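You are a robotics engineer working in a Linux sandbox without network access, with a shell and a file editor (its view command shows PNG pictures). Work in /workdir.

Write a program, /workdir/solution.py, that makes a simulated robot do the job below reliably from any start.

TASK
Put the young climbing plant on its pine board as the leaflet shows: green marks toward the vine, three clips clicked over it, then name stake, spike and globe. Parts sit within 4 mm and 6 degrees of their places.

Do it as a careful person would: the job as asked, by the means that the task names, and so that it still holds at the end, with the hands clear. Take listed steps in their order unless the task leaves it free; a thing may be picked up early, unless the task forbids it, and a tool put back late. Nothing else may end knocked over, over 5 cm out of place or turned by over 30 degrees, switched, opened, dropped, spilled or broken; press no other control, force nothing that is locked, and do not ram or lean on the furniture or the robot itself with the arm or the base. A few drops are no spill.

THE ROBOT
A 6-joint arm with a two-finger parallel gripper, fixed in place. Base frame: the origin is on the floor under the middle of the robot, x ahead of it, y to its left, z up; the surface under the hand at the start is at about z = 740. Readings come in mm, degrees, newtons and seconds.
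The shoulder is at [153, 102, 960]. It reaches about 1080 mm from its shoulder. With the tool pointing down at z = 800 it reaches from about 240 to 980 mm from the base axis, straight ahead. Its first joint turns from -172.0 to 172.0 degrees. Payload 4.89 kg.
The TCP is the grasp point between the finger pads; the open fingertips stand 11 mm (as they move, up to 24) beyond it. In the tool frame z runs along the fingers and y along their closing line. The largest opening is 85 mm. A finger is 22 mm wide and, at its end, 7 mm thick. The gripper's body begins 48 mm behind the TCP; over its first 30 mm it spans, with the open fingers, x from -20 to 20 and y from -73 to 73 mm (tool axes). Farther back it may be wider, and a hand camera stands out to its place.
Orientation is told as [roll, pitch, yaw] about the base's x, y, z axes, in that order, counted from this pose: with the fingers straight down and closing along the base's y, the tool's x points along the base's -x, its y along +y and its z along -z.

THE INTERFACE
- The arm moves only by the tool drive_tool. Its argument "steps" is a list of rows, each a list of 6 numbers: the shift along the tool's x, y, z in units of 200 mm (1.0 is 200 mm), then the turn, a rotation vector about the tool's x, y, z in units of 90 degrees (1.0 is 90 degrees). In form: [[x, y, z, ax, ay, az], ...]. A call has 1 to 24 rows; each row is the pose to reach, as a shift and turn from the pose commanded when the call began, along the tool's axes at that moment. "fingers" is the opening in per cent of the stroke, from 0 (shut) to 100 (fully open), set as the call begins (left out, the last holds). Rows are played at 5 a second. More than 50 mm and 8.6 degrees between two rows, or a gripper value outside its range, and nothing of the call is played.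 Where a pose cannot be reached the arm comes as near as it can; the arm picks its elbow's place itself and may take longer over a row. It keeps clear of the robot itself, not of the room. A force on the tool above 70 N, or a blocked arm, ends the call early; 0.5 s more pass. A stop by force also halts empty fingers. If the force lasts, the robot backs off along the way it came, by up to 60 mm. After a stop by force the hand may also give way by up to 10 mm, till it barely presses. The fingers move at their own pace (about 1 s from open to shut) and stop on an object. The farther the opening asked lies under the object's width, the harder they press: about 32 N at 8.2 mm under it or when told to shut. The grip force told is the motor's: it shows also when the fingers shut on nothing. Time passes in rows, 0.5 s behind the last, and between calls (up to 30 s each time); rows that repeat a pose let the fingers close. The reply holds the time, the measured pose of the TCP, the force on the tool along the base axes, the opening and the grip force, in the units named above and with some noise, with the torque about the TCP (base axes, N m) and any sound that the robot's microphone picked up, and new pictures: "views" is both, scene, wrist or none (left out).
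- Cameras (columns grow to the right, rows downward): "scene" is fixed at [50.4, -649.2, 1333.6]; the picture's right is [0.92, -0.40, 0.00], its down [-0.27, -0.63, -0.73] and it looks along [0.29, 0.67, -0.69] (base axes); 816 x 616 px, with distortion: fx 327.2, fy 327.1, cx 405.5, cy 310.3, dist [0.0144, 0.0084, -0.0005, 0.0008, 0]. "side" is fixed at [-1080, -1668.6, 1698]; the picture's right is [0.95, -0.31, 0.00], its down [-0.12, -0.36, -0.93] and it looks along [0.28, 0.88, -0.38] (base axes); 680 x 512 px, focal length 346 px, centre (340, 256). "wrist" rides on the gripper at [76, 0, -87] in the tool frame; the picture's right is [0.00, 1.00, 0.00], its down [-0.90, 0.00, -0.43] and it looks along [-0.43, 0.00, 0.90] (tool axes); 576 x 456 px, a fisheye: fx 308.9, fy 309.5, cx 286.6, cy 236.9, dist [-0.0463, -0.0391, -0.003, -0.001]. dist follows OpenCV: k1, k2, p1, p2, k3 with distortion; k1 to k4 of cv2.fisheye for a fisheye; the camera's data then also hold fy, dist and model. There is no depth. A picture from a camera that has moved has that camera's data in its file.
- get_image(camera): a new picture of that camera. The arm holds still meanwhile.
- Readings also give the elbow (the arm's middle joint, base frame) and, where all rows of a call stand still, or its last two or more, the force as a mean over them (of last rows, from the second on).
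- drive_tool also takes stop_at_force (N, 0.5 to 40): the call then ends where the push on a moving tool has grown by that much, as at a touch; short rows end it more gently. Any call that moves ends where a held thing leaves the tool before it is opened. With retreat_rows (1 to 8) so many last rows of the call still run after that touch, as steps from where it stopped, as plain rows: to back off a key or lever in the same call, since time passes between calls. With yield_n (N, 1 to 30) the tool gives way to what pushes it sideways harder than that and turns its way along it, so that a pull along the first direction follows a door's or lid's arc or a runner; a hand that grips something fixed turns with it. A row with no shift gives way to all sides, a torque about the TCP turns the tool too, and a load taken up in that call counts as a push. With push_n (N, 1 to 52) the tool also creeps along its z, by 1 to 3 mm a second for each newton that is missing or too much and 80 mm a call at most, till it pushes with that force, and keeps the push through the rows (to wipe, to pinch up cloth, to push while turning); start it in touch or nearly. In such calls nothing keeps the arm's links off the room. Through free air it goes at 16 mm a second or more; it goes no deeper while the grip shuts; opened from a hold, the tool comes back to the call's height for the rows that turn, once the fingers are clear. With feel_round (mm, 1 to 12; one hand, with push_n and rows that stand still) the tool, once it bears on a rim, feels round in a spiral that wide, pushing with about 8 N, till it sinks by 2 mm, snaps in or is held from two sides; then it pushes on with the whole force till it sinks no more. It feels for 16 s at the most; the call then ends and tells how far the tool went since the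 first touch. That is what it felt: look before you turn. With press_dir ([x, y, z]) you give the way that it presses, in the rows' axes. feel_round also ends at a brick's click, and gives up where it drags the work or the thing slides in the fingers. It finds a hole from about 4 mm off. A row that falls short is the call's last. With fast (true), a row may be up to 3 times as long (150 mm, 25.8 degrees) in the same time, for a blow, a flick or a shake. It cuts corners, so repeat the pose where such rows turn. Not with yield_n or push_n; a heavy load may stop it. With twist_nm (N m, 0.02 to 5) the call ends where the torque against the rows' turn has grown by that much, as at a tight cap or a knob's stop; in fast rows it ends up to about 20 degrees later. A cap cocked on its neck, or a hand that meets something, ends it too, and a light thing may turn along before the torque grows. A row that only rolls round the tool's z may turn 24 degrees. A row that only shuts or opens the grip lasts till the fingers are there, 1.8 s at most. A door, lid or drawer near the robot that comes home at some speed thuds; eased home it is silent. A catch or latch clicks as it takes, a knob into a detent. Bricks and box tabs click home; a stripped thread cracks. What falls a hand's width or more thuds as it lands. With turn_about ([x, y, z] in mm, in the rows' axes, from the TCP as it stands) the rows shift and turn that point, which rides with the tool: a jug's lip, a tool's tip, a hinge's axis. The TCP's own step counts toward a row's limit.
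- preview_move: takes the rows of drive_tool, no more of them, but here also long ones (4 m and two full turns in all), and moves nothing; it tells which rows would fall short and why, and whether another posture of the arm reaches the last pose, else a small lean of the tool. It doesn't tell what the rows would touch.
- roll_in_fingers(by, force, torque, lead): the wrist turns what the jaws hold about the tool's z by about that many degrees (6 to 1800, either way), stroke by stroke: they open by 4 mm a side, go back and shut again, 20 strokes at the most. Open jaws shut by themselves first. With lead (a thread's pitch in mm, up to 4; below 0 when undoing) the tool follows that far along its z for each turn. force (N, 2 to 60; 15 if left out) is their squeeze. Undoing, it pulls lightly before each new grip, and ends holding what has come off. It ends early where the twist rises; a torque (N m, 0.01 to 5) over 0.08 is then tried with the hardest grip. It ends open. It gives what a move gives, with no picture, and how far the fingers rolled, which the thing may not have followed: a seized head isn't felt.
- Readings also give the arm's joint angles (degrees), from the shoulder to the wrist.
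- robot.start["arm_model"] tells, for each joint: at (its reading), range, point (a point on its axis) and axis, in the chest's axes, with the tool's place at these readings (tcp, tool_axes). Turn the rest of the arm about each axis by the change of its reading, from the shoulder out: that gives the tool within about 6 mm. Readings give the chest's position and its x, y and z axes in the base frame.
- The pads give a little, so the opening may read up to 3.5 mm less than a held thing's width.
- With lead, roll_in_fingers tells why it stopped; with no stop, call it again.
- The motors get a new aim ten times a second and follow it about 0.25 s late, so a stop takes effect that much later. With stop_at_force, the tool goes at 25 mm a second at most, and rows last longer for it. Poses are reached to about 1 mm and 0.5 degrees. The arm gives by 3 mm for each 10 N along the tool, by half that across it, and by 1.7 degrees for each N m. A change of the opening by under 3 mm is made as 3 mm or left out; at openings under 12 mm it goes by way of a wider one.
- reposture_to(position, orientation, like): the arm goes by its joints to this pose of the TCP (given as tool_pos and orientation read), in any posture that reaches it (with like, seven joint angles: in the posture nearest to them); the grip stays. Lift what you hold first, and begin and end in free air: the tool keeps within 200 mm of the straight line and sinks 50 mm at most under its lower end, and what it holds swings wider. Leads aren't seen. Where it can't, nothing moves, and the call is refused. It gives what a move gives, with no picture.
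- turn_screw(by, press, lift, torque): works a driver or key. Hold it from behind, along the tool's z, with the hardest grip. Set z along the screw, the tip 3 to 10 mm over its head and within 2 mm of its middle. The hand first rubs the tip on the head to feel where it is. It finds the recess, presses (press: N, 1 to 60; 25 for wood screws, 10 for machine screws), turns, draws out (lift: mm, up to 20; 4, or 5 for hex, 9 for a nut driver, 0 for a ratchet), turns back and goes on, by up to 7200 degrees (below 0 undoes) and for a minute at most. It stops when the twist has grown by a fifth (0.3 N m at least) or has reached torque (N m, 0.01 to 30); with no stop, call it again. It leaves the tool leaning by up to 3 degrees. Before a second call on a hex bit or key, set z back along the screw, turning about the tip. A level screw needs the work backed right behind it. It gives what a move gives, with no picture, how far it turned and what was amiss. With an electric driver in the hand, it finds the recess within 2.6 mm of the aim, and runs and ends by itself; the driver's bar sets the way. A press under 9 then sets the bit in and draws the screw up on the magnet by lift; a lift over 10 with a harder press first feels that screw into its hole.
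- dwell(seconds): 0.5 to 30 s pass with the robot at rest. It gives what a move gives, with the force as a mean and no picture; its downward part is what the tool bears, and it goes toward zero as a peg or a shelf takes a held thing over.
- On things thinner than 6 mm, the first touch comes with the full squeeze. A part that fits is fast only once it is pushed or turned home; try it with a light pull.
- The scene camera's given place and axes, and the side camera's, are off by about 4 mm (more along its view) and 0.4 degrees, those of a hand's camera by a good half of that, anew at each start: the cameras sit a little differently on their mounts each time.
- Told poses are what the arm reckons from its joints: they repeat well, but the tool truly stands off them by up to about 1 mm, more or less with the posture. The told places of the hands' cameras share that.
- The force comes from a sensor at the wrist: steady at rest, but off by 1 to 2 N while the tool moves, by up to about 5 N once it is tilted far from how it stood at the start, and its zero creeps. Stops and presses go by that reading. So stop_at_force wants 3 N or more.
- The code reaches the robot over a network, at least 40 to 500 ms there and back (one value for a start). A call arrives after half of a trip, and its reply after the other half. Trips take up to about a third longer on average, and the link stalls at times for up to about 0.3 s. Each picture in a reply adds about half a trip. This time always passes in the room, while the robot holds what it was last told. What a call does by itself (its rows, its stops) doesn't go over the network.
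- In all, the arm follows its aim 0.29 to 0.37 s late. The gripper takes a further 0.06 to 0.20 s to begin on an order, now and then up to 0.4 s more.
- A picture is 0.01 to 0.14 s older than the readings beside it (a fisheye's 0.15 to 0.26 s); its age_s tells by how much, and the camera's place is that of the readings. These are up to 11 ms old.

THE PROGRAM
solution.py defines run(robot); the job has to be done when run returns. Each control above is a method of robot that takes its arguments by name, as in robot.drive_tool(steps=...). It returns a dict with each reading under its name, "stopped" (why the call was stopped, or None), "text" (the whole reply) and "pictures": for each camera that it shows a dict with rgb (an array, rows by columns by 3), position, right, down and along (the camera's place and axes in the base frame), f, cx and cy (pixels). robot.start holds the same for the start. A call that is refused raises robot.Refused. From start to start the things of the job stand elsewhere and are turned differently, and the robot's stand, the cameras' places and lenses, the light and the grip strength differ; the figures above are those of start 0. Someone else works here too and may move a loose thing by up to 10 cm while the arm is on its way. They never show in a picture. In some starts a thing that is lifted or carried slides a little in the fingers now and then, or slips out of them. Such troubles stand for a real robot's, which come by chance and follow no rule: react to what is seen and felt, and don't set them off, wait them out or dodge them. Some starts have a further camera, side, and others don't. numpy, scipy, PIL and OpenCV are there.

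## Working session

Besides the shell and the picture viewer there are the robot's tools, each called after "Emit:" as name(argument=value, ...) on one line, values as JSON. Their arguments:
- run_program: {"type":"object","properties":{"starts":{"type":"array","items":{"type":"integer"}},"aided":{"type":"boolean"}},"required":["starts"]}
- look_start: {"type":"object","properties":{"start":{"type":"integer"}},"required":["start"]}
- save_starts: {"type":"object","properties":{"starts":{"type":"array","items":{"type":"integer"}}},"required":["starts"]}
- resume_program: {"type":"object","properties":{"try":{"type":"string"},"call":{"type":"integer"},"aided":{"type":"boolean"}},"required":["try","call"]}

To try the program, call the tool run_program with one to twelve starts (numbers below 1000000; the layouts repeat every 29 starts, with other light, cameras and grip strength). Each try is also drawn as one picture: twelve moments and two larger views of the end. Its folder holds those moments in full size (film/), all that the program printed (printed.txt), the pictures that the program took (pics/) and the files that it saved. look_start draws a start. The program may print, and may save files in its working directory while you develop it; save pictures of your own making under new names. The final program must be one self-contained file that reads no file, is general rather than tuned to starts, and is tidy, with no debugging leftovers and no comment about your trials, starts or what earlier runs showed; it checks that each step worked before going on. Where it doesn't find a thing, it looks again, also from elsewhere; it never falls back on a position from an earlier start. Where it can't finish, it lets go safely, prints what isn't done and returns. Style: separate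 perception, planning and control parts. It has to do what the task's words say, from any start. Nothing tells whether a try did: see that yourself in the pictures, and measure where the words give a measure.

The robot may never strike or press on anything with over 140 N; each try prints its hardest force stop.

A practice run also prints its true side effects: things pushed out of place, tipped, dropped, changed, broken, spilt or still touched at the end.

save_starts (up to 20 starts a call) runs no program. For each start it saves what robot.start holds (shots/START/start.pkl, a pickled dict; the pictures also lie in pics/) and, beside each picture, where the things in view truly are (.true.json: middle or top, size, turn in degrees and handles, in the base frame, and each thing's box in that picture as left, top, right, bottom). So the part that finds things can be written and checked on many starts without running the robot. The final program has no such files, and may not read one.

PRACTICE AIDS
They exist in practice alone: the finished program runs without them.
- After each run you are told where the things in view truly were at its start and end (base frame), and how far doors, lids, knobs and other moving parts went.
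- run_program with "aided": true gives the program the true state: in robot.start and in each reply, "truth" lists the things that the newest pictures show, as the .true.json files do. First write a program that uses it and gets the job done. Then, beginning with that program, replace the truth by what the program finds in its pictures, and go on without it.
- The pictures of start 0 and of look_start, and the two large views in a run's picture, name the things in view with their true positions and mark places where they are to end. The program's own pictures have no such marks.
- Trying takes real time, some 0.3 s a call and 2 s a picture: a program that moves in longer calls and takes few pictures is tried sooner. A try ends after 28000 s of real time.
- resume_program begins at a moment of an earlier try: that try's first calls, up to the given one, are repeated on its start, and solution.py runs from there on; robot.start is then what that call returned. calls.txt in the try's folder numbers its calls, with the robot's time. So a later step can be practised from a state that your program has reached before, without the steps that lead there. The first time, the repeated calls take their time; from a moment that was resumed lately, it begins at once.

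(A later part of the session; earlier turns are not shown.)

```bash
cd /workdir; wc -l src/*; ls
```

```text
   212 src/10_geometry.py
   160 src/20_parts.py
   310 src/30_vision.py
   153 src/35_search.py
    85 src/36_volume.py
   268 src/37_scene.py
   164 src/40_arm.py
   197 src/45_world.py
   444 src/50_plans.py
   108 src/60_control.py
   301 src/70_handling.py
   229 src/90_job.py
  2631 total
dev
pics
runs
shots
solution.py
src
start0
v
```

```bash
cd /workdir; cat src/10_geometry* src/20_parts*
```

```text
import copy
import functools
import itertools
import math

import cv2
import numpy as np
from scipy import ndimage
from scipy.spatial import ConvexHull, cKDTree
from scipy.spatial.transform import Rotation

# ======================================================================================
# Geometry (millimetres and degrees throughout)
# ======================================================================================

X, Y, Z = np.eye(3)
TOOL_DOWN = np.diag([-1.0, 1.0, -1.0])


def unit(v):
    v = np.asarray(v, float)
    return v / np.linalg.norm(v, axis=-1, keepdims=True)


def wrap(angle):
    return (angle + 180.0) % 360.0 - 180.0


def heading(yaw):
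    return np.array([math.cos(math.radians(yaw)), math.sin(math.radians(yaw)), 0.0])


def bearing(v):
    return math.degrees(math.atan2(v[1], v[0]))


def flat(v):
    return float(math.hypot(v[0], v[1]))


def rot_x(angle):
    c, s = math.cos(math.radians(angle)), math.sin(math.radians(angle))
    return np.array([[1, 0, 0], [0, c, -s], [0, s, c]])


def rot_y(angle):
    c, s = math.cos(math.radians(angle)), math.sin(math.radians(angle))
    return np.array([[c, 0, s], [0, 1, 0], [-s, 0, c]])


def rot_z(angle):
    c, s = math.cos(math.radians(angle)), math.sin(math.radians(angle))
    return np.array([[c, -s, 0], [s, c, 0], [0, 0, 1]])


def rot_vec(vector):
    return cv2.Rodrigues(np.radians(np.asarray(vector, float)))[0]


def vec_of(rotation):
    return Rotation.from_matrix(rotation).as_rotvec(degrees=True)


def tool_axes(yaw, lean=0.0, roll=0.0):
    """Fingers pointing down, leaned forward along yaw, then rolled about themselves."""
    return rot_z(yaw) @ rot_y(-lean) @ TOOL_DOWN @ rot_z(roll)


class Pose:
    """A rigid frame: origin p, axes as the columns of R."""

    def __init__(self, p=(0, 0, 0), R=None):
        self.p = np.array(p, float)
        self.R = np.eye(3) if R is None else np.array(R, float)

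    @staticmethod
    def upright(x, y, z, yaw=0.0):
        return Pose((x, y, z), rot_z(yaw))

    def __matmul__(self, other):
        return Pose(self.p + self.R @ other.p, self.R @ other.R)

    def __call__(self, points):
        return np.asarray(points, float) @ self.R.T + self.p

    def local(self, points):
        return (np.asarray(points, float) - self.p) @ self.R

    def inverse(self):
        return Pose(-self.R.T @ self.p, self.R.T)

    def shifted(self, by):
        return Pose(self.p + by, self.R)

    def backed(self, distance):
        """Drawn back along the frame's own z."""
        return self.shifted(-distance * self.R[:, 2])

    def nudged(self, six):
        """Shifted along and turned about the frame's own axes."""
        return self @ Pose(six[:3], rot_vec(six[3:]))

    def toward(self, other, share):
        turn = vec_of(self.R.T @ other.R)
        return Pose(self.p + share * (other.p - self.p), self.R @ rot_vec(share * turn))

    def gap_to(self, other):
        cosine = (np.trace(self.R.T @ other.R) - 1) / 2
        return float(np.linalg.norm(other.p - self.p)), math.degrees(math.acos(np.clip(cosine, -1, 1)))

    def steps_to(self, other, step):
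        """Evenly spaced poses up to another, at most `step` apart and turning gently."""
        shift, turn = self.gap_to(other)
        count = max(1, math.ceil(shift / step), math.ceil(turn / min(8.3, step / 2)))
        return [self.toward(other, (k + 1) / count) for k in range(count)]

    @property
    def yaw(self):
        return bearing(self.R[:, 0])

    @property
    def tilt(self):
        return math.degrees(math.acos(np.clip(self.R[2, 2], -1, 1)))


def spaced(corners, step):
    """Points along a polyline, at most `step` apart."""
    corners = np.asarray(corners, float)
    runs = [np.linspace(a, b, max(1, math.ceil(np.linalg.norm(b - a) / step)), endpoint=False)
            for a, b in zip(corners, corners[1:])]
    return np.vstack(runs + [corners[-1:]])


def box_points(low, high, step):
    axes = [np.linspace(a, b, math.ceil((b - a) / step) + 1) for a, b in zip(low, high)]
    return np.stack(np.meshgrid(*axes), axis=-1).reshape(-1, 3)


def ring_points(radius, z, count, centre=(0, 0)):
    turn = np.linspace(0, 2 * np.pi, count, endpoint=False)
    return np.column_stack([centre[0] + radius * np.cos(turn), centre[1] + radius * np.sin(turn), np.full(count, float(z))])


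def extruded(outline, low, high, axis=2):
    """The corners of a convex outline drawn out along an axis."""
    return np.vstack([np.insert(np.array(outline, float), axis, level, axis=1) for level in (low, high)])


def turned(profile, count=24):
    """The corners of a convex body of revolution about z, from (radius, z) pairs."""
    return np.vstack([ring_points(radius, z, count) for radius, z in profile])


def rod(a, b, radius):
    """The corners of a round rod."""
    along = unit(np.subtract(b, a))
    side = unit(np.cross(along, Y if abs(along[1]) < 0.8 else X))
    ring = ring_points(radius, 0, 10) @ np.array([side, np.cross(along, side), along])
    return np.vstack([ring + a, ring + b])


def skin(pieces, step):
    """Points about `step` apart on the faces of convex pieces."""
    points = []
    for piece in pieces:
        for a, b, c in piece[ConvexHull(piece).simplices]:
            count = math.ceil(1.5 * max(np.linalg.norm(a - b), np.linalg.norm(a - c), np.linalg.norm(b - c)) / step)
            u, v = np.triu_indices(count + 1)
            points.append(a + np.outer(u, b - a) / count + np.outer(count - v, c - a) / count)
    points = np.vstack(list(pieces) + points)
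    return points[np.unique(np.round(points / step), axis=0, return_index=True)[1]]


class Blob:
    """An obstacle: points that each stand for a small ball, grouped in cells for speed."""

    CELL = 30.0

    def __init__(self, points, radius):
        self.points = np.asarray(points, float)
        self.radius = np.broadcast_to(np.asarray(radius, float), len(self.points))
        self.centre = (self.points.min(axis=0) + self.points.max(axis=0)) / 2
        self.reach = np.linalg.norm(self.points - self.centre, axis=1).max() + self.radius.max()
        self.cell = np.unique(np.round(self.points / self.CELL), axis=0, return_inverse=True)[1].ravel()
        members = [self.cell == cell for cell in range(self.cell.max() + 1)]
        self.hubs = np.array([self.points[member].mean(axis=0) for member in members])
        spans = np.linalg.norm(self.points - self.hubs[self.cell], axis=1) + self.radius
        self.spans = np.array([spans[member].max() for member in members])
        self.tree, self.frame = cKDTree(self.points), Pose()

    def placed(self, pose):
        other = copy.copy(self)
        other.points, other.centre, other.hubs = pose(self.points), pose(self.centre), pose(self.hubs)
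        other.frame = pose @ self.frame
        return other

    def shrunk(self, by):
        other = copy.copy(self)
        other.radius = self.radius - by
        return other

    def joined(self, other):
        return Blob(np.vstack([self.points, other.points]), np.r_[self.radius, other.radius])

    def distance(self, points):
        gap, index = self.tree.query(self.frame.local(points))
        return gap - self.radius[index]

    def least(self, distance, limit):
        """The least value of a distance function on this obstacle, or `limit` where that is lower."""
        near = (distance(self.hubs) - self.spans < limit)[self.cell]
        return min(limit, (distance(self.points[near]) - self.radius[near]).min()) if near.any() else limit


# ======================================================================================
# The kit: shapes of its parts, and where each belongs
# ======================================================================================
# Mat: origin in the middle of its top, x away from the robot; it carries wooden holders.
# Pot: origin under its middle, x from the round hole toward the board's slot.
# Board: origin at its tip, z toward its top, green marks on the -x face.
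# Plant: origin under the root plug, the vine on the +x side.
# Clip: origin in its middle, the tab on the -x side, the arms toward +x.
# Stake, spike, globe: origin at the tip, z up; the stake's plate faces -x.

MAT_TOP, MAT_THICK, MAT_HALF = 749.0, 9.0, (160.0, 420.0)
POT_RIM, POT_RADIUS, SOIL = 125.0, 77.0, 109.0
NOTCHES = (145.0, 215.0, 285.0)
BOARD_IN_POT = Pose((30, 0, 30))
PLANT_IN_POT = Pose((-16, 0, 62))
STAKE_IN_POT = Pose((-30, 47.2, 75))
SPIKE_IN_POT = Pose((-28.6, -47.2, 55))
GLOBE_IN_SPIKE = Pose((0, 0, 40))
STAKE_IN_HOLDER = Pose((-91, -350, 4))
CLIP_HOME = -13.0
CLIPS = ("clip 1", "clip 2", "clip 3")
ROUND = ("spike", "globe")
PARTS = ("pot", "board", "plant") + CLIPS + ("stake",) + ROUND

VINE = [(10, 0, 50), (24.5, 0, 70), (35, 0, 84), (36.3, 0, 104), (36.3, 0, 200), (36, 0, 285)]
STALKS = [[(30, 0, 80), (31, 10, 91), (33, 22, 104), (34, 34, 114), (36, 48, 125)],
          [(36, 0, 218), (36, 10, 226), (35, 21, 235), (33, 32, 240), (33, 44, 244)],
          [(36, 0, 285), (34, 6, 297), (32, 13, 305), (31, 21, 312)],
          [(30, 0, 80), (31, -10, 91), (32, -20, 101), (36, -30, 109), (41, -41, 116)],
          [(36, 0, 148), (35, -10, 158), (34, -21, 170), (33, -32, 179), (34, -49, 190)],
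          [(36, 0, 285), (35, -8, 291), (34, -18, 299), (33, -27, 304), (32, -40, 308)]]
# Each leaf: base, tip, reach of its upper half, reach of its lower half, bow of its midrib.
LEAVES = [[(36, 48, 127), (19, 120, 78), (-3, 16, 22), (-25.5, -14, -17), (2, 0, 3)],
          [(33, 44, 244), (19, 127, 181), (-6, 20, 25), (-31.5, -16, -17.5), (2, 0, 6)],
          [(30.5, 21.5, 312.5), (22, 67.5, 335), (-1, -6.5, 13.5), (-15, 3.5, -11.5), (0, -4.5, 0)],
          [(41, -40, 117.5), (36, -109, 79), (-2, -14.5, 22.5), (-25, 7, -15), (2, -1, 5)],
          [(34.5, -49.5, 191), (23, -128, 140), (-6, -13, 26), (-31, 15, -22), (2.5, 0, 5)],
          [(32, -40, 308), (20, -117, 260), (-2, -14.5, 26.5), (-28, 15.5, -18), (0, 0, 4.5)]]


def kind_of(name):
    return name.split()[0]


def parent_of(name):
    """What a part is put into."""
    return "board" if name in CLIPS else "spike" if name == "globe" else "pot"


def seat_of(name, poses):
    """Where a part belongs, given the pot and what is in it so far."""
    pot = poses["pot"]
    if name in CLIPS:
        return poses["board"] @ Pose((CLIP_HOME, 0, NOTCHES[CLIPS.index(name)]))
    if name in ROUND:
        seat = Pose(poses["spike"](GLOBE_IN_SPIKE.p) if name == "globe" else pot(SPIKE_IN_POT.p), pot.R)
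        return seat @ Pose(R=rot_z(-21))
    return pot @ {"board": BOARD_IN_POT, "plant": PLANT_IN_POT, "stake": STAKE_IN_POT}[name]


def misfit(name, poses):
    """How far a part is from its place, and by how much it is turned."""
    error = seat_of(name, poses).inverse() @ poses[name]
    return float(np.linalg.norm(error.p)), error.tilt if name in ROUND else Pose().gap_to(error)[1]


def leaf_lines(leaf, count=11):
    """The midrib and the two edges of a leaf."""
    base, tip, upper, lower, bow = np.array(leaf, float)
    s = np.linspace(0, 1, count)[:, None]
    width = np.abs(np.sin(np.pi * s ** 0.8)) ** 0.9
    midrib = base + s * (tip - base) + 4 * s * (1 - s) * bow
    return midrib, midrib + width * upper, midrib + width * lower


def leaf_points(leaf):
    midrib, upper, lower = leaf_lines(leaf, 19)
    return np.vstack([spaced(rib, 6.0) for rib in zip(upper, midrib, lower)])


def board_pieces():
    levels = [(0, 7), (16, 15)]
    for notch in NOTCHES:
        levels += [(notch - 8.75, 15), (notch - 8.75, 13), (notch + 8.75, 13), (notch + 8.75, 15)]
    levels += [(400, 15)]
    pieces = []
    for low, high in zip(levels, levels[1:]):
        if high[0] > low[0]:
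            cuts = spaced([low, high], 32.0)
            pieces += [extruded([(-u, a), (u, a), (v, b), (-v, b)], -6, 6, 0) for (a, u), (b, v) in zip(cuts, cuts[1:])]
    return pieces


def clip_pieces():
    half = [[(-7, 6), (-7, 12), (-2.5, 16.6), (-0.5, 16.6), (-0.5, 9.3), (-3.5, 6)],
            [(-0.5, 9.3), (-0.5, 16.6), (6.3, 16.6), (6.3, 9.3)],
            [(6.3, 13.3), (6.3, 16.6), (21, 16.6), (21, 13.3)]]
    outlines = [[(-21, -6), (-21, 6), (-3.5, 6), (-3.5, -6)]] + half + [np.array(outline) * (1, -1) for outline in half]
    return [extruded(outline, -7, 7) for outline in outlines]


def leaf_pieces(leaf):
    midrib, upper, lower = leaf_lines(leaf, 7)
    return [np.vstack([midrib, edge, midrib + (0.3, 0, 0.3)]) for edge in (upper, lower)]


def pot_walls():
    profile = [(75, 0, SOIL), (76, 0, SOIL), (72.5, 0, POT_RIM - 2), (72.5, 0, POT_RIM), (POT_RADIUS, 0, POT_RIM)]
    ribs = [np.array(profile) @ rot_z(yaw).T for yaw in range(0, 361, 15)]
    return [turned([(60, 0), (72, SOIL)])] + [np.vstack(pair) for pair in zip(ribs, ribs[1:])]


def patch(x, y, half_x, half_y, z, height=0.05):
    """A flat rectangle, such as the mouth of a slot, or a block."""
    return extruded([(x + u * half_x, y + v * half_y) for u in (-1, 1) for v in (-1, 1)], z, z + height)


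def disc(x, y, radius, z):
    return turned([(radius, z), (radius, z + 0.05)], 24 + int(radius) // 2) + (x, y, 0)


def coloured(colour, pieces):
    return [(colour, piece) for piece in pieces]


PLUG = turned([(20, 0), (25.8, 51)], 36)
BALL = turned([(24 * math.sin(a), 72 - 24 * math.cos(a)) for a in np.radians(np.arange(7.5, 180, 15))])
MARKS = [extruded([(u * 12, notch + v * 5.75) for u in (-1, 1) for v in (-1, 1)], -6.05, -6, 0)
         for notch in NOTCHES]
HOLES = [patch(30.1, 0, 6.7, 15.7, SOIL), disc(-16.1, 0, 26.5, SOIL),
         patch(-30, 47.2, 3.75, 7.75, SOIL), disc(-28.6, -47.2, 12.65, SOIL)]
HOLDERS = [patch(-110, 90, 24, 6, 0, 12), patch(-110, 330, 24, 6, 0, 12), patch(-91, -350, 12, 17, 0, 22),
           turned([(31.5, 0), (31.5, 20)]) + (31, 251, 0), turned([(17, 0), (17, 34)]) + (40, -190, 0),
           turned([(14.5, 0), (14.5, 30)]) + (40, -291, 0)]
PIECES = {
    "holders": coloured("wood", HOLDERS),
    "open pads": coloured("dark", [patch(0, side * 43.6, 11, 0.72, -24.9, 37) for side in (-1, 1)]),
    "mat": [("grey", patch(0, 0, *MAT_HALF, -0.05))],
    "pot": coloured("hole", HOLES) + [("soil", disc(0, 0, 73.5, SOIL))] + coloured("wall", pot_walls()),
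    "board": coloured("pale", board_pieces()) + coloured("green", MARKS),
    "plant": ([("dark", PLUG)] + coloured("green", [rod(a, b, 2.8) for a, b in zip(VINE, VINE[1:])])
              + coloured("leaf", [piece for leaf in LEAVES for piece in leaf_pieces(leaf)])),
    "clip": coloured("green", clip_pieces()),
    "stake": coloured("pale", [extruded([(-2, 0), (2, 0), (6, 5), (6, 60), (-6, 60), (-6, 5)], -1, 1, 0),
                               extruded([(-23, 60), (23, 60), (23, 88), (-23, 88)], -1, 1, 0)]),
    "spike": coloured("clay", [turned([(3.5, 0), (4.3, 2), (11.5, 56)]), turned([(14, 55.5), (15, 57), (15, 77), (14, 78)])]),
    "globe": coloured("blue", [turned([(4.5, 0), (6.5, 3), (6.7, 50)]), BALL]),
}

BLOBS = {name: Blob(skin([piece for _, piece in PIECES[name]], 4.5), 0.5) for name in ("clip", "stake", "spike", "globe")}
BLOBS["stake"] = Blob(BLOBS["stake"].points * (0, 1, 1), 1.0)
BLOBS["board"] = Blob(skin(board_pieces(), 7.0), 1.0)
BLOBS["pot"] = (Blob(turned(np.linspace((60, 0), (72, SOIL), 12), 44), 1.0)
                .joined(Blob(turned([(74, POT_RIM - 9), (75, POT_RIM - 2)], 80), 2.0)))
FOLIAGE = (Blob(np.vstack([spaced(stalk, 4.0) for stalk in STALKS]), 2.0)
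           .joined(Blob(np.vstack([leaf_points(leaf) for leaf in LEAVES]), 0.0)))
BLOBS["plant"] = Blob(skin([PLUG], 7.0), 0.5).joined(Blob(spaced(VINE, 4.0), 3.2)).joined(FOLIAGE)
HOLDER_BLOBS = [Blob(skin([holder], 6.0), 1.0) for holder in HOLDERS]
```

```bash
cd /workdir; cat src/30_vision* src/35_search*
```

```text
# ======================================================================================
# Perception: pictures, colours and the fitting of shapes
# ======================================================================================

def ramp(value, zero, one):
    return np.clip((value - zero) / (one - zero), 0, 1)


# How well a shade fits a material, from its logarithmic brightness, warmth and greenness beside the grey mat's.
MATERIALS = {
    "green": lambda light, warm, green: ramp(green, 0.05, 0.17),
    "blue": lambda light, warm, green: ramp(warm, -0.07, -0.2),
    "clay": lambda light, warm, green: ramp(0.35 * warm - green, 0.0, 0.3),
    "red": lambda light, warm, green: ramp(0.1 * warm - green, 0.0, 0.13),
    "plastic": lambda light, warm, green: ramp(green - 0.3 * np.maximum(warm, 0), 0.04, 0.14),
    "grey": lambda light, warm, green: ramp(np.hypot(warm, 2 * green), 0.22, 0.08),
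    "wood": lambda light, warm, green: ramp(warm, 0.12, 0.3) * ramp(green, 0.2, 0.1),
    "pale": lambda light, warm, green: ramp(light, -0.15, 0.3) * ramp(warm, 0.3, 0.1) * ramp(green, 0.15, 0.05),
    "dark": lambda light, warm, green: ramp(light, -0.35, -0.7) * ramp(warm, 0.5, 0.25) * ramp(green, 0.15, 0.05),
    "hole": lambda light, warm, green: ramp(light, -0.8, -1.5),
    "soil": lambda light, warm, green: np.maximum(ramp(light, -0.25, -0.65), ramp(warm, 0.3, 0.5)),
}
SEE_THROUGH = ("hole", "soil")


def camera_pose(picture):
    left, _, right = np.linalg.svd(np.column_stack([picture[axis] for axis in ("right", "down", "along")]))
    return Pose(picture["position"], left @ right)


def leaves_move_along(before, after):
    """Whether leaves go along with the hand, from two pictures of a fixed camera, each with the place of the hand."""
    masks, places = [], []
    for picture, point in (before, after):
        shades = np.log(cv2.GaussianBlur(np.array(picture["rgb"], np.float32), (0, 0), 1.0) + 14)
        excess = shades[..., 1:2] - shades[..., ::2]
        local = camera_pose(picture).local(point - 110 * Z)
        places.append(picture["f"] * local[:2] / local[2] + (picture["cx"], picture["cy"]))
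        near = cv2.circle(np.zeros(shades.shape[:2]), tuple(places[-1].astype(int).tolist()), int(290 * picture["f"] / local[2]), 1, -1)
        masks.append(near * np.all(excess > np.median(excess, axis=(0, 1)) + (0.06, 0.1), axis=2))
    gone, come = (mask * (1 - cv2.dilate(other, np.ones((5, 5)))) for mask, other in (masks, masks[::-1]))
    return np.sum(gone * ndimage.shift(cv2.dilate(come, np.ones((9, 9))), (places[0] - places[1])[::-1], order=0)) > 30


class Lens:
    """What the hand camera has learnt about itself: where it sits on the tool, and its colour cast."""

    def __init__(self, mount):
        self.mount = mount
        self.cast = np.zeros(3, np.float32)

    def centre_on_pads(self, views):
        """Shifts the mount so that the open finger pads are seen where they are."""
        errors = []
        for view in map(copy.copy, views):
            view.screens = []
            pads = fit_shape(SHAPES["open pads"], [view], view.tool, (4, 4, 4, 0.01, 0.01, 0.01), slack=4.0)
            if pads.share > 0.5:
                errors.append(view.tool.local(pads.pose.p))
        if errors:
            self.mount = self.mount.shifted(-np.median(errors, axis=0))


class View:
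    """A picture of the hand camera, and where it was taken."""

    FIELD = 56.0

    def __init__(self, picture, lens, tool, opening):
        self.lens, self.tool = lens, Pose(tool.p, camera_pose(picture).R @ lens.mount.R.T)
        self.screens = [(Hand.at(opening).shape, self.tool)]
        self.focal = np.array([picture["f"], picture["fy"]])
        self.centre = np.array([picture["cx"], picture["cy"]])
        self.dist = np.r_[np.array(picture["dist"])[::-1], 1.0]
        self.rgb = cv2.GaussianBlur(np.array(picture["rgb"], np.float32), (0, 0), 0.6)
        height, width = self.rgb.shape[:2]
        self.level = float(np.median(np.log(self.rgb[height // 10:height * 6 // 10:3, width // 6:-width // 6:3].mean(axis=2) + 14)))
        self._open = None

    @property
    def pose(self):
        return self.tool @ self.lens.mount

    def pixels(self, local):
        """Where points, given in the camera's frame, appear in the picture."""
        off = np.hypot(local[..., 0], local[..., 1]) + 1e-9
        angle = np.minimum(np.arctan2(off, local[..., 2]), 1.15)
        return local[..., :2] * (angle * np.polyval(self.dist, angle * angle) / off)[..., None] * self.focal + self.centre

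    def project(self, points):
        return self.pixels(self.pose.local(points))

    def covers(self, pixels, border=4.0):
        angle = math.radians(self.FIELD)
        radius = self.focal[0] * angle * np.polyval(self.dist, angle * angle)
        size = np.array(self.rgb.shape[1::-1]) - 1
        return (np.all((pixels > border) & (pixels < size - border), axis=-1)
                & (np.linalg.norm(pixels - self.centre, axis=-1) < radius - border))

    @property
    def open_area(self):
        """A mask of the pixels that show the room, and not the hand or what it holds."""
        if self._open is None:
            rows, columns = np.indices(self.rgb.shape[:2])
            mask = self.covers(np.dstack([columns, rows])).astype(np.uint8)
            for shape, place in self.screens:
                for corners in shape.corners:
                    cv2.fillConvexPoly(mask, cv2.convexHull(self.project(place(corners)).astype(np.int32)), 0)
            self._open = cv2.erode(mask, np.ones((7, 7), np.uint8)).astype(np.float32)
        return self._open

    def free_depth(self, things, blinding):
        """For each pixel, how far one sees before a known thing is in the way; 0 where that is of a blinding material."""
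        depth = np.full(self.rgb.shape[:2], 9000, np.float32)
        pieces = [(self.pose.local(place(corners)), material in blinding)
                  for shape, place in things for corners, material in zip(shape.corners, shape.materials)]
        for local, blind in sorted(pieces, key=lambda piece: -np.linalg.norm(piece[0], axis=1).max()):
            outline = cv2.convexHull(self.pixels(local).astype(np.int32))
            cv2.fillConvexPoly(depth, outline, 0.0 if blind else np.linalg.norm(local, axis=1).mean())
        return cv2.erode(depth, np.ones((3, 3))) * self.open_area

    @staticmethod
    def read(image, pixels):
        pixels = pixels.astype(np.float32)
        return cv2.remap(image, pixels[..., 0], pixels[..., 1], cv2.INTER_LINEAR)

    def shade(self, rgb):
        red, green, blue = np.moveaxis(np.log(rgb + 14) - self.lens.cast, -1, 0)
        return (red + green + blue) / 3 - self.level, red - blue, green - (red + blue) / 2

    def edges(self, pixels, normals, materials, creases, reach):
        """For each expected edge point: offsets along its normal at which the picture has an edge, and their merit."""
        steps = np.arange(-reach - 2, reach + 2.1, 0.5)
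        line = pixels[:, None] + steps[:, None] * normals[:, None]
        side = normals[:, None, ::-1] * (1, -1)
        profile = sum(self.read(self.rgb, line + k * side) for k in (-1, 0, 1)) / 3
        slope = np.linalg.norm(profile[:, 2:] - profile[:, :-2], axis=2)
        before, here, after = slope[:, 2:-4], slope[:, 3:-3], slope[:, 4:-2]
        offsets = steps[4:-4] + 0.25 * np.clip((after - before) / np.maximum(2 * here - before - after, 1e-6), -1, 1)
        contrast = here / (profile[:, 4:-4].mean(axis=2) + 40)
        merit = ((here >= before) & (here > after)) * ramp(contrast, 0.02, 0.1)
        shades = self.shade(profile)
        for material in set(materials):
            rows = materials == material
            likeness = MATERIALS[material](*(shade[rows] for shade in shades))
            inside, outside = likeness[:, :-8], likeness[:, 8:]
            if material == "pale":
                fitting = 0.5 * ramp(shades[2][rows, :-8], 0.15, 0.05) * (1 + ramp(inside - outside, -0.1, 0.1))
            else:
                fitting = np.sqrt(inside) * (0.15 + 0.85 * ramp(inside - outside, -0.05, 0.3))
            merit[rows] *= np.where(creases[rows, None], 0.5 * np.sqrt(inside * outside), fitting)
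        best = np.argsort(-merit, axis=1)[:, :6]
        return np.take_along_axis(offsets, best, 1), np.take_along_axis(merit, best, 1)


class Shape:
    """Convex pieces of known materials, whose edges can be looked for in pictures."""

    def __init__(self, pieces):
        planes, edges, self.first = [], [], []
        for index, (_, corners) in enumerate(pieces):
            hull = ConvexHull(corners)
            self.first.append(sum(map(len, planes)))
            planes.append(hull.equations[np.unique(hull.equations.round(4), axis=0, return_index=True)[1]])
            for face, others in enumerate(hull.neighbors):
                for k, other in enumerate(others):
                    normals = hull.equations[[face, other], :3]
                    if other > face and normals[0] @ normals[1] < 0.9999:
                        edges.append(np.r_[corners[np.delete(hull.simplices[face], k)].ravel(), normals.ravel(), index])
        edges = np.array(edges)
        self.planes = np.vstack(planes)
        self.ends, self.normals = edges[:, :6].reshape(-1, 2, 3), edges[:, 6:12].reshape(-1, 2, 3)
        self.owner = edges[:, 12].astype(int)
        self.materials = np.array([material for material, _ in pieces])
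        self.solid = ~np.isin(self.materials, SEE_THROUGH)
        self.corners = [corners for _, corners in pieces]
        corners = np.vstack(self.corners)
        self.centre = (corners.min(axis=0) + corners.max(axis=0)) / 2
        self.reach = np.linalg.norm(corners - self.centre, axis=1).max()

    def lead(self, eye, points):
        """For each point and piece: how far before the point its line of sight enters the piece, or -inf."""
        far = np.linalg.norm(points - eye, axis=1, keepdims=True)
        rate = (((points - eye) / far) @ self.planes[:, :3].T).astype(np.float32) + np.float32(1e-9)
        meet = -(self.planes[:, :3] @ eye + self.planes[:, 3]).astype(np.float32) / rate
        enter = np.maximum.reduceat(np.where(rate < 0, meet, 0), self.first, axis=1)
        leave = np.minimum.reduceat(np.where(rate > 0, meet, np.inf), self.first, axis=1)
        return np.where(enter < leave, far - enter, -np.inf)

    def hides(self, eye, points, slack=1.5):
        hidden = np.zeros(len(points), bool)
        rays = unit(points - eye)
        passing = np.linalg.norm(np.cross(rays, self.centre - eye), axis=1) < self.reach
        if passing.any():
            hidden[passing] = (self.lead(eye, points[passing])[:, self.solid] > slack).any(axis=1)
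        return hidden

    def outline(self, eye, step):
        """Points on the edges seen from the eye, their outward directions, materials, and which are mere creases."""
        facing = np.einsum("ijk,ik->ij", self.normals, unit(eye - self.ends.mean(axis=1)))
        rim = facing[:, 0] * facing[:, 1] < 0
        sharp = np.sum(self.normals[:, 0] * self.normals[:, 1], axis=1) < 0.5
        crease = (facing.min(axis=1) > 0.25) & sharp & np.isin(self.materials[self.owner], ("green", "clay"))
        chosen = np.flatnonzero((rim | crease) & np.isin(self.materials[self.owner], list(MATERIALS)))
        lengths = np.linalg.norm(self.ends[chosen, 1] - self.ends[chosen, 0], axis=1)
        stations = np.cumsum(lengths)
        marks = np.arange(step / 2, stations[-1], step)
        index = np.searchsorted(stations, marks)
        share = np.clip((stations[index] - marks) / lengths[index], 0.1, 0.9)[:, None]
        edge = chosen[index]
        run = self.ends[edge, 1] - self.ends[edge, 0]
        points = self.ends[edge, 0] + share * run
        across = np.cross(unit(run), unit(points - eye))
        sidelong = np.linalg.norm(across, axis=1) > 0.3
        outward = unit(across) * np.sign(np.sum(across * self.normals[edge].sum(axis=1), axis=1) + 1e-9)[:, None]
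        materials, crease = self.materials[self.owner[edge]], crease[edge]
        lead = self.lead(eye, points + 0.35 * outward)
        alike = (lead > -np.inf) & (self.materials == materials[:, None])
        shown = np.where(crease, ~(lead[:, self.solid] > 1.5).any(axis=1), ~(alike | (lead > 2.0) & self.solid).any(axis=1))
        for face in (0, 1):
            beside = points[crease] + 0.3 * self.normals[edge[crease], face] - 0.3 * self.normals[edge[crease], 1 - face]
            shown[crease] &= ~self.hides(eye, beside, 0.0)
        shown &= sidelong
        return points[shown], outward[shown], materials[shown], crease[shown]


SHAPES = {name: Shape(pieces) for name, pieces in PIECES.items()}


class Sighting:
    """A fitted pose, the share of its expected edges that were found, and how many were in view."""

    def __init__(self, pose, shares, counts):
        self.pose, self.shares, self.counts = pose, np.array(shares), np.array(counts)
        self.count = int(self.counts.sum())
        self.share = float(self.shares @ self.counts / max(self.count, 1))


class Matches:
    """The edges of a shape that one view should show, and the edges that it does show near them."""

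    def __init__(self, view, shape, pose, screens, reach):
        eye = view.pose.p
        scale = np.linalg.norm(eye - pose(shape.centre)) / view.focal[0]
        points, outward, materials, creases = shape.outline(pose.local(eye), max(2.5 * scale, shape.reach / 45))
        world, outward = pose(points), outward @ pose.R.T
        pixels = view.project(world)
        shown = view.covers(pixels)
        for screen, place in view.screens + screens:
            for side in (-1.2, 1.2):
                shown[shown] = ~screen.hides(place.local(eye), place.local(world[shown] + side * scale * outward[shown]), 3.0)
        self.view, self.points, self.pixels = view, points[shown], pixels[shown]
        self.count = len(self.points)
        if self.count:
            along = np.cross(unit(world - eye), outward)[shown]
            tangents = unit(view.project(world[shown] + 0.1 * along) - self.pixels)[:, ::-1] * (1, -1)
            sense = np.sum(tangents * (view.project(world[shown] + 0.1 * outward[shown]) - self.pixels), axis=1)
            self.normals = tangents * np.sign(sense)[:, None]
            self.materials, self.creases = materials[shown], creases[shown]
            self.offsets, self.merits = view.edges(self.pixels, self.normals, self.materials, self.creases, reach)

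    def shifts(self, pose):
        """How far the edge points move along their normals with the shape placed so."""
        return np.sum((self.view.project(pose(self.points)) - self.pixels) * self.normals, axis=1)

    def pull(self, shifts, spread):
        """The gap from each edge point to the edges near it, and the trust in that gap."""
        gaps = self.offsets - shifts[:, None]
        weights = self.merits * np.exp(-0.5 * (gaps / spread) ** 2)
        total = weights.sum(axis=1)
        return np.sum(weights * gaps, axis=1) / (total + 1e-9), total / (total + 0.25)

    def share(self):
        found = ((np.abs(self.offsets) < 1.2) * ramp(self.merits, 0.05, 0.3)).max(axis=1)
        return float(np.average(found, weights=np.where(self.creases, 0.2, 1.0)))


def fit_shape(shape, views, guess, freedom, screens=(), slack=4.0, frame=None):
    """Moves a shape from its guessed pose till its edges lie on those in the views.

    `freedom` tells how far it may stray along and about the axes of `frame`, `slack` how far off its edges may be.
    """
    frame = frame or guess
    held = frame.inverse() @ guess
    prior, state = np.array(freedom, float), np.zeros(6)

    def spread_in(view, size):
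        return float(np.clip(size * view.focal[0] / np.linalg.norm(view.pose.p - guess(shape.centre)), 0.7, 14.0))

    for size in [slack * 0.45 ** k for k in range(6) if slack * 0.45 ** k > 0.6] + [min(slack, 0.35), 0.0]:
        pose = frame.nudged(state) @ held
        matches = [Matches(view, shape, pose, list(screens), math.ceil(2.2 * spread_in(view, size))) for view in views]
        seen = [match for match in matches if match.count]
        if not seen or not size:
            break
        nudged = [frame.nudged(state + 0.05 * axis) @ held for axis in np.eye(6)]
        rates = [np.column_stack([match.shifts(other) for other in nudged]) / 0.05 for match in seen]
        step = np.zeros(6)
        for narrowing in np.geomspace(1.0, 0.5, 8):
            normal, right = np.diag(prior ** -2.0), -(state + step) / prior ** 2
            for match, rate in zip(seen, rates):
                spread = spread_in(match.view, size * narrowing)
                gaps, trust = match.pull(rate @ step, spread)
                weights = trust * min(1.0, 80 / match.count) / (0.5 * spread + 0.2) ** 2
                normal, right = normal + (rate.T * weights) @ rate, right + (rate.T * weights) @ gaps
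            step += np.linalg.solve(normal, right)
        state += step
    return Sighting(pose, [match.share() if match.count else 0.0 for match in matches], [match.count for match in matches])


# ======================================================================================
# Perception: searching the bench
# ======================================================================================

def mirrored(points):
    return np.vstack([points, np.multiply(points, (1, -1, 1))])


def along_board(levels, side):
    return mirrored([(-6, side, level) for level in levels])


# Clues to a part: a material, points of the part that should show it, and points that should not.
PLAIN_STRETCHES = (10, 25, 70, 115, 180, 250, 320, 370, 393)
SPIKE_CORE = [(0, 0, z) for z in (12, 26, 40, 58, 66, 74)]
CLUES = {
    "pot": [("soil", ring_points(62, SOIL, 12), ring_points(92, SOIL, 12)),
            ("hole", np.vstack([ring_points(17, SOIL, 6, (-16, 0)), mirrored([(30, 10, SOIL), (30, 3, SOIL)]),
                                ring_points(6, SOIL, 3, (-28.6, -47.2)), [(-30, 47.2, SOIL)]]),
             mirrored([(-54, 12, SOIL), (50, 12, SOIL), (30, 36, SOIL), (0, 45, SOIL)]))],
    "board": [("plastic", along_board(NOTCHES, 6), along_board(np.add.outer(NOTCHES, (-15, 15)).ravel(), 6)),
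              ("pale", along_board(PLAIN_STRETCHES, 5), along_board(PLAIN_STRETCHES, 24)),
              ("pale", along_board((8, 392), 3), along_board((-12, 412), 3))],
    "plant": [("dark", ring_points(16, 50, 6, (-4, 0)), ring_points(38, 50, 8)),
              ("green", [(36, 0, z) for z in (110, 150, 190)] + [leaf_lines(leaf)[0][4] for leaf in LEAVES],
               mirrored([(36, 18, 130), (36, 20, 200), (-10, 0, 50)]))],
    "clip": [("plastic", mirrored([(-18, 3, 7), (-12, 3, 7), (-6, 3, 7), (-3, 11, 7), (3, 13, 7), (11, 15, 7), (18, 15, 7)]),
              mirrored([(8, 3, 7), (17, 6, 7), (-16, 14, 7), (-28, 2, 7), (28, 14, 7), (8, 24, 7)]))],
    "stake": [("pale", mirrored([(0, 19, 84), (0, 19, 64), (0, 8, 84), (0, 2, 50), (0, 2, 30), (0, 2, 10)]),
               mirrored([(0, 30, 74), (0, 12, 95), (0, 16, 52), (0, 13, 30), (0, 12, 8), (0, 2, -7)]))],
    "spike": [("clay", np.vstack([ring_points(12, 78, 8), SPIKE_CORE[:3]]), ring_points(24, 70, 8)),
              ("hole", ring_points(3, 78, 3), ring_points(12.5, 78, 8))],
    "lying spike": [(material, SPIKE_CORE + [(0, 9, 66), (0, -9, 66)],
                     mirrored([(0, 14, 12), (0, 19, 40), (0, 23, 66), (0, 5, 87)])) for material in ("clay", "red")],
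    "globe": [("blue", np.vstack([ring_points(17, 72, 8), [(0, 0, 72), (0, 0, 15), (0, 0, 35)]]), ring_points(33, 72, 8))],
}
# The ways a part can rest on the bench: its pose, the steps of heading worth trying, and its clues.
RESTS = {
    "pot": [(Pose(), 7.5, CLUES["pot"])],
    "board": [(Pose((-200, 0, 18), rot_y(90)), 2.0, CLUES["board"])],
    "plant": [(Pose(), 6.0, CLUES["plant"])],
    "clip": [(Pose((0, 0, 7)), 7.5, CLUES["clip"])],
    "stake": [(Pose((-44, 0, 1), rot_y(90)), 6.0, CLUES["stake"])],
    "spike": [(Pose(), 360, CLUES["spike"]), (Pose((-39, 0, 4), rot_y(79)), 7.5, CLUES["lying spike"])],
    "globe": [(Pose(), 360, CLUES["globe"]), (Pose((-48, 0, 5), rot_y(75)), 7.5, CLUES["globe"])],
}


def ground(spots):
    """The bench's height under points given in the mat's frame, eased over the mat's edge."""
    return -MAT_THICK * ramp((np.abs(spots[..., :2]) - MAT_HALF).max(axis=-1), -6, 14)


class Chart:
    """A patch of the bench seen from above, pieced together from several views."""

    def __init__(self, views, frame, middle, half, step, stepped=True):
        self.views, self.frame, self.step = views, frame, step
        axes = [np.arange(m - h, m + h + step / 2, step) for m, h in zip(middle, half)]
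        self.spots = np.stack(np.meshgrid(*axes, [0.0], indexing="ij"), axis=-1)[:, :, 0]
        if stepped:
            self.spots[..., 2] = ground(self.spots)
        self._shades = {}

    def layer(self, rule, height):
        """The mean of a rule over the views at a height above the bench, and where there was any view."""
        if height not in self._shades:
            points, self._shades[height] = self.frame(self.spots + height * Z).astype(np.float32), []
            for view in self.views:
                local = view.pose.local(points)
                pixels = view.pixels(local)
                weight = (view.read(view.open_area, pixels) > 0.9) * (300 / np.linalg.norm(local, axis=-1)) ** 3
                self._shades[height].append((view.shade(view.read(view.rgb, pixels)), weight.astype(np.float32)))
        total = sum(weight for _, weight in self._shades[height])
        return sum(rule(*shade) * weight for shade, weight in self._shades[height]) / (total + 1e-6), total > 0

    def shifted(self, layer, by):
        """For each spot, the layer's value at a given offset from it."""
        move = np.array([[1, 0, -round(by[1] / self.step)], [0, 1, -round(by[0] / self.step)]], np.float32)
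        return cv2.warpAffine(layer, move, layer.shape[::-1], flags=cv2.INTER_NEAREST)

    def guesses(self, kind, count):
        """The likeliest poses of a part for each way it can rest, with their scores, best first."""
        layers, options = {}, []
        for rest, turn, clues in RESTS[kind]:
            best = np.full(self.spots.shape[:2], -np.inf, np.float32)
            yaws = np.zeros_like(best)
            for yaw in np.arange(0, 360, turn):
                score = np.zeros_like(best)
                for material, inside, outside in clues:
                    for points, sign in ((inside, 1), (outside, -1)):
                        for point in rest(points) @ rot_z(yaw).T:
                            key = material, 6 * round(max(point[2], 0) / 6)
                            if key not in layers:
                                layers[key] = self.layer(MATERIALS[material], key[1])[0].astype(np.float32)
                            score += self.shifted(layers[key], point) * (sign / len(points) / len(clues))
                yaws[score > best] = yaw
                best = np.maximum(best, score)
            for _ in range(count):
                index = np.unravel_index(np.argmax(best), best.shape)
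                spot = self.spots[index]
                options.append((float(best[index]), self.frame @ Pose.upright(*spot, yaws[index]) @ rest))
                best[np.linalg.norm(self.spots - spot, axis=-1) < 16] = -np.inf
        return sorted(options, key=lambda option: -option[0])


def find_mat(views):
    """The pose of the grey mat on the wooden bench, x away from the robot, and how much of its rim shows."""
    chart = Chart(views, Pose((0, 0, MAT_TOP)), (450, 0), (800, 1200), 8.0, stepped=False)
    warmth, seen = chart.layer(lambda light, warm, green: warm, 0)
    warmth, seen = warmth.astype(np.float32), seen.astype(np.float32)
    corners = np.array([(1, 1), (-1, 1), (-1, -1), (1, -1), (1, 1)]) * MAT_HALF
    rim = spaced(corners, 45.0)[:-1]
    outward = np.sign(rim) * (np.abs(rim) >= np.subtract(MAT_HALF, 1))
    best = (-math.inf, None)
    for yaw in np.arange(0, 180, 1.5):
        turn, score = rot_z(yaw)[:2, :2], 0.0
        for inner, outer in zip((rim - 16 * outward) @ turn.T, (rim + 12 * outward) @ turn.T):
            step = np.clip(chart.shifted(warmth, outer) - chart.shifted(warmth, inner), -0.2, 0.2)
            score = score + step * chart.shifted(seen, inner) * chart.shifted(seen, outer) / (0.2 * len(rim))
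        index = np.unravel_index(np.argmax(score), score.shape)
        if score[index] > best[0]:
            centre = chart.frame(chart.spots[index])
            best = float(score[index]), Pose.upright(*centre, yaw if heading(yaw) @ centre > 0 else yaw - 180)
    return best[1], best[0]


def find_leaflet(views, mat):
    """The middle of the lower edge of the leaflet that leans behind the mat, x away from the mat; None where it doesn't show."""
    chart = Chart(views, mat, (280, -80), (160, 480), 4.0)
    wood, seen = (layer.astype(np.float32) for layer in chart.layer(MATERIALS["wood"], 0))
    edge = [((-8, y, 0), (10, y, 0)) for y in np.linspace(-200, 200, 21)]
    edge += [((10, side * 226, 0), (10, side * 194, 0)) for side in (-1, 1)] * 3
    best = (0.45, None)
    for yaw in np.arange(-20, 21, 1.5):
        score = sum((chart.shifted(wood, outer) - chart.shifted(wood, inner)) * chart.shifted(seen, inner)
                    for outer, inner in np.array(edge) @ rot_z(yaw).T) / len(edge)
        index = np.unravel_index(np.argmax(score), score.shape)
        if score[index] > best[0]:
            best = float(score[index]), mat @ Pose.upright(*chart.spots[index], yaw)
    return best[1]


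def colour_cast(views, mat):
    """The tint that the camera gives to the grey mat."""
    points, shades = mat(box_points((-140, -400, 0), (140, 400, 0), 20.0))[None], []
    for view in views:
        pixels = view.project(points)
        shades.append(np.log(view.read(view.rgb, pixels)[view.read(view.open_area, pixels) > 0.9] + 14))
    shades = np.vstack(shades)
    return np.median(shades - shades.mean(axis=1, keepdims=True), axis=0)
```

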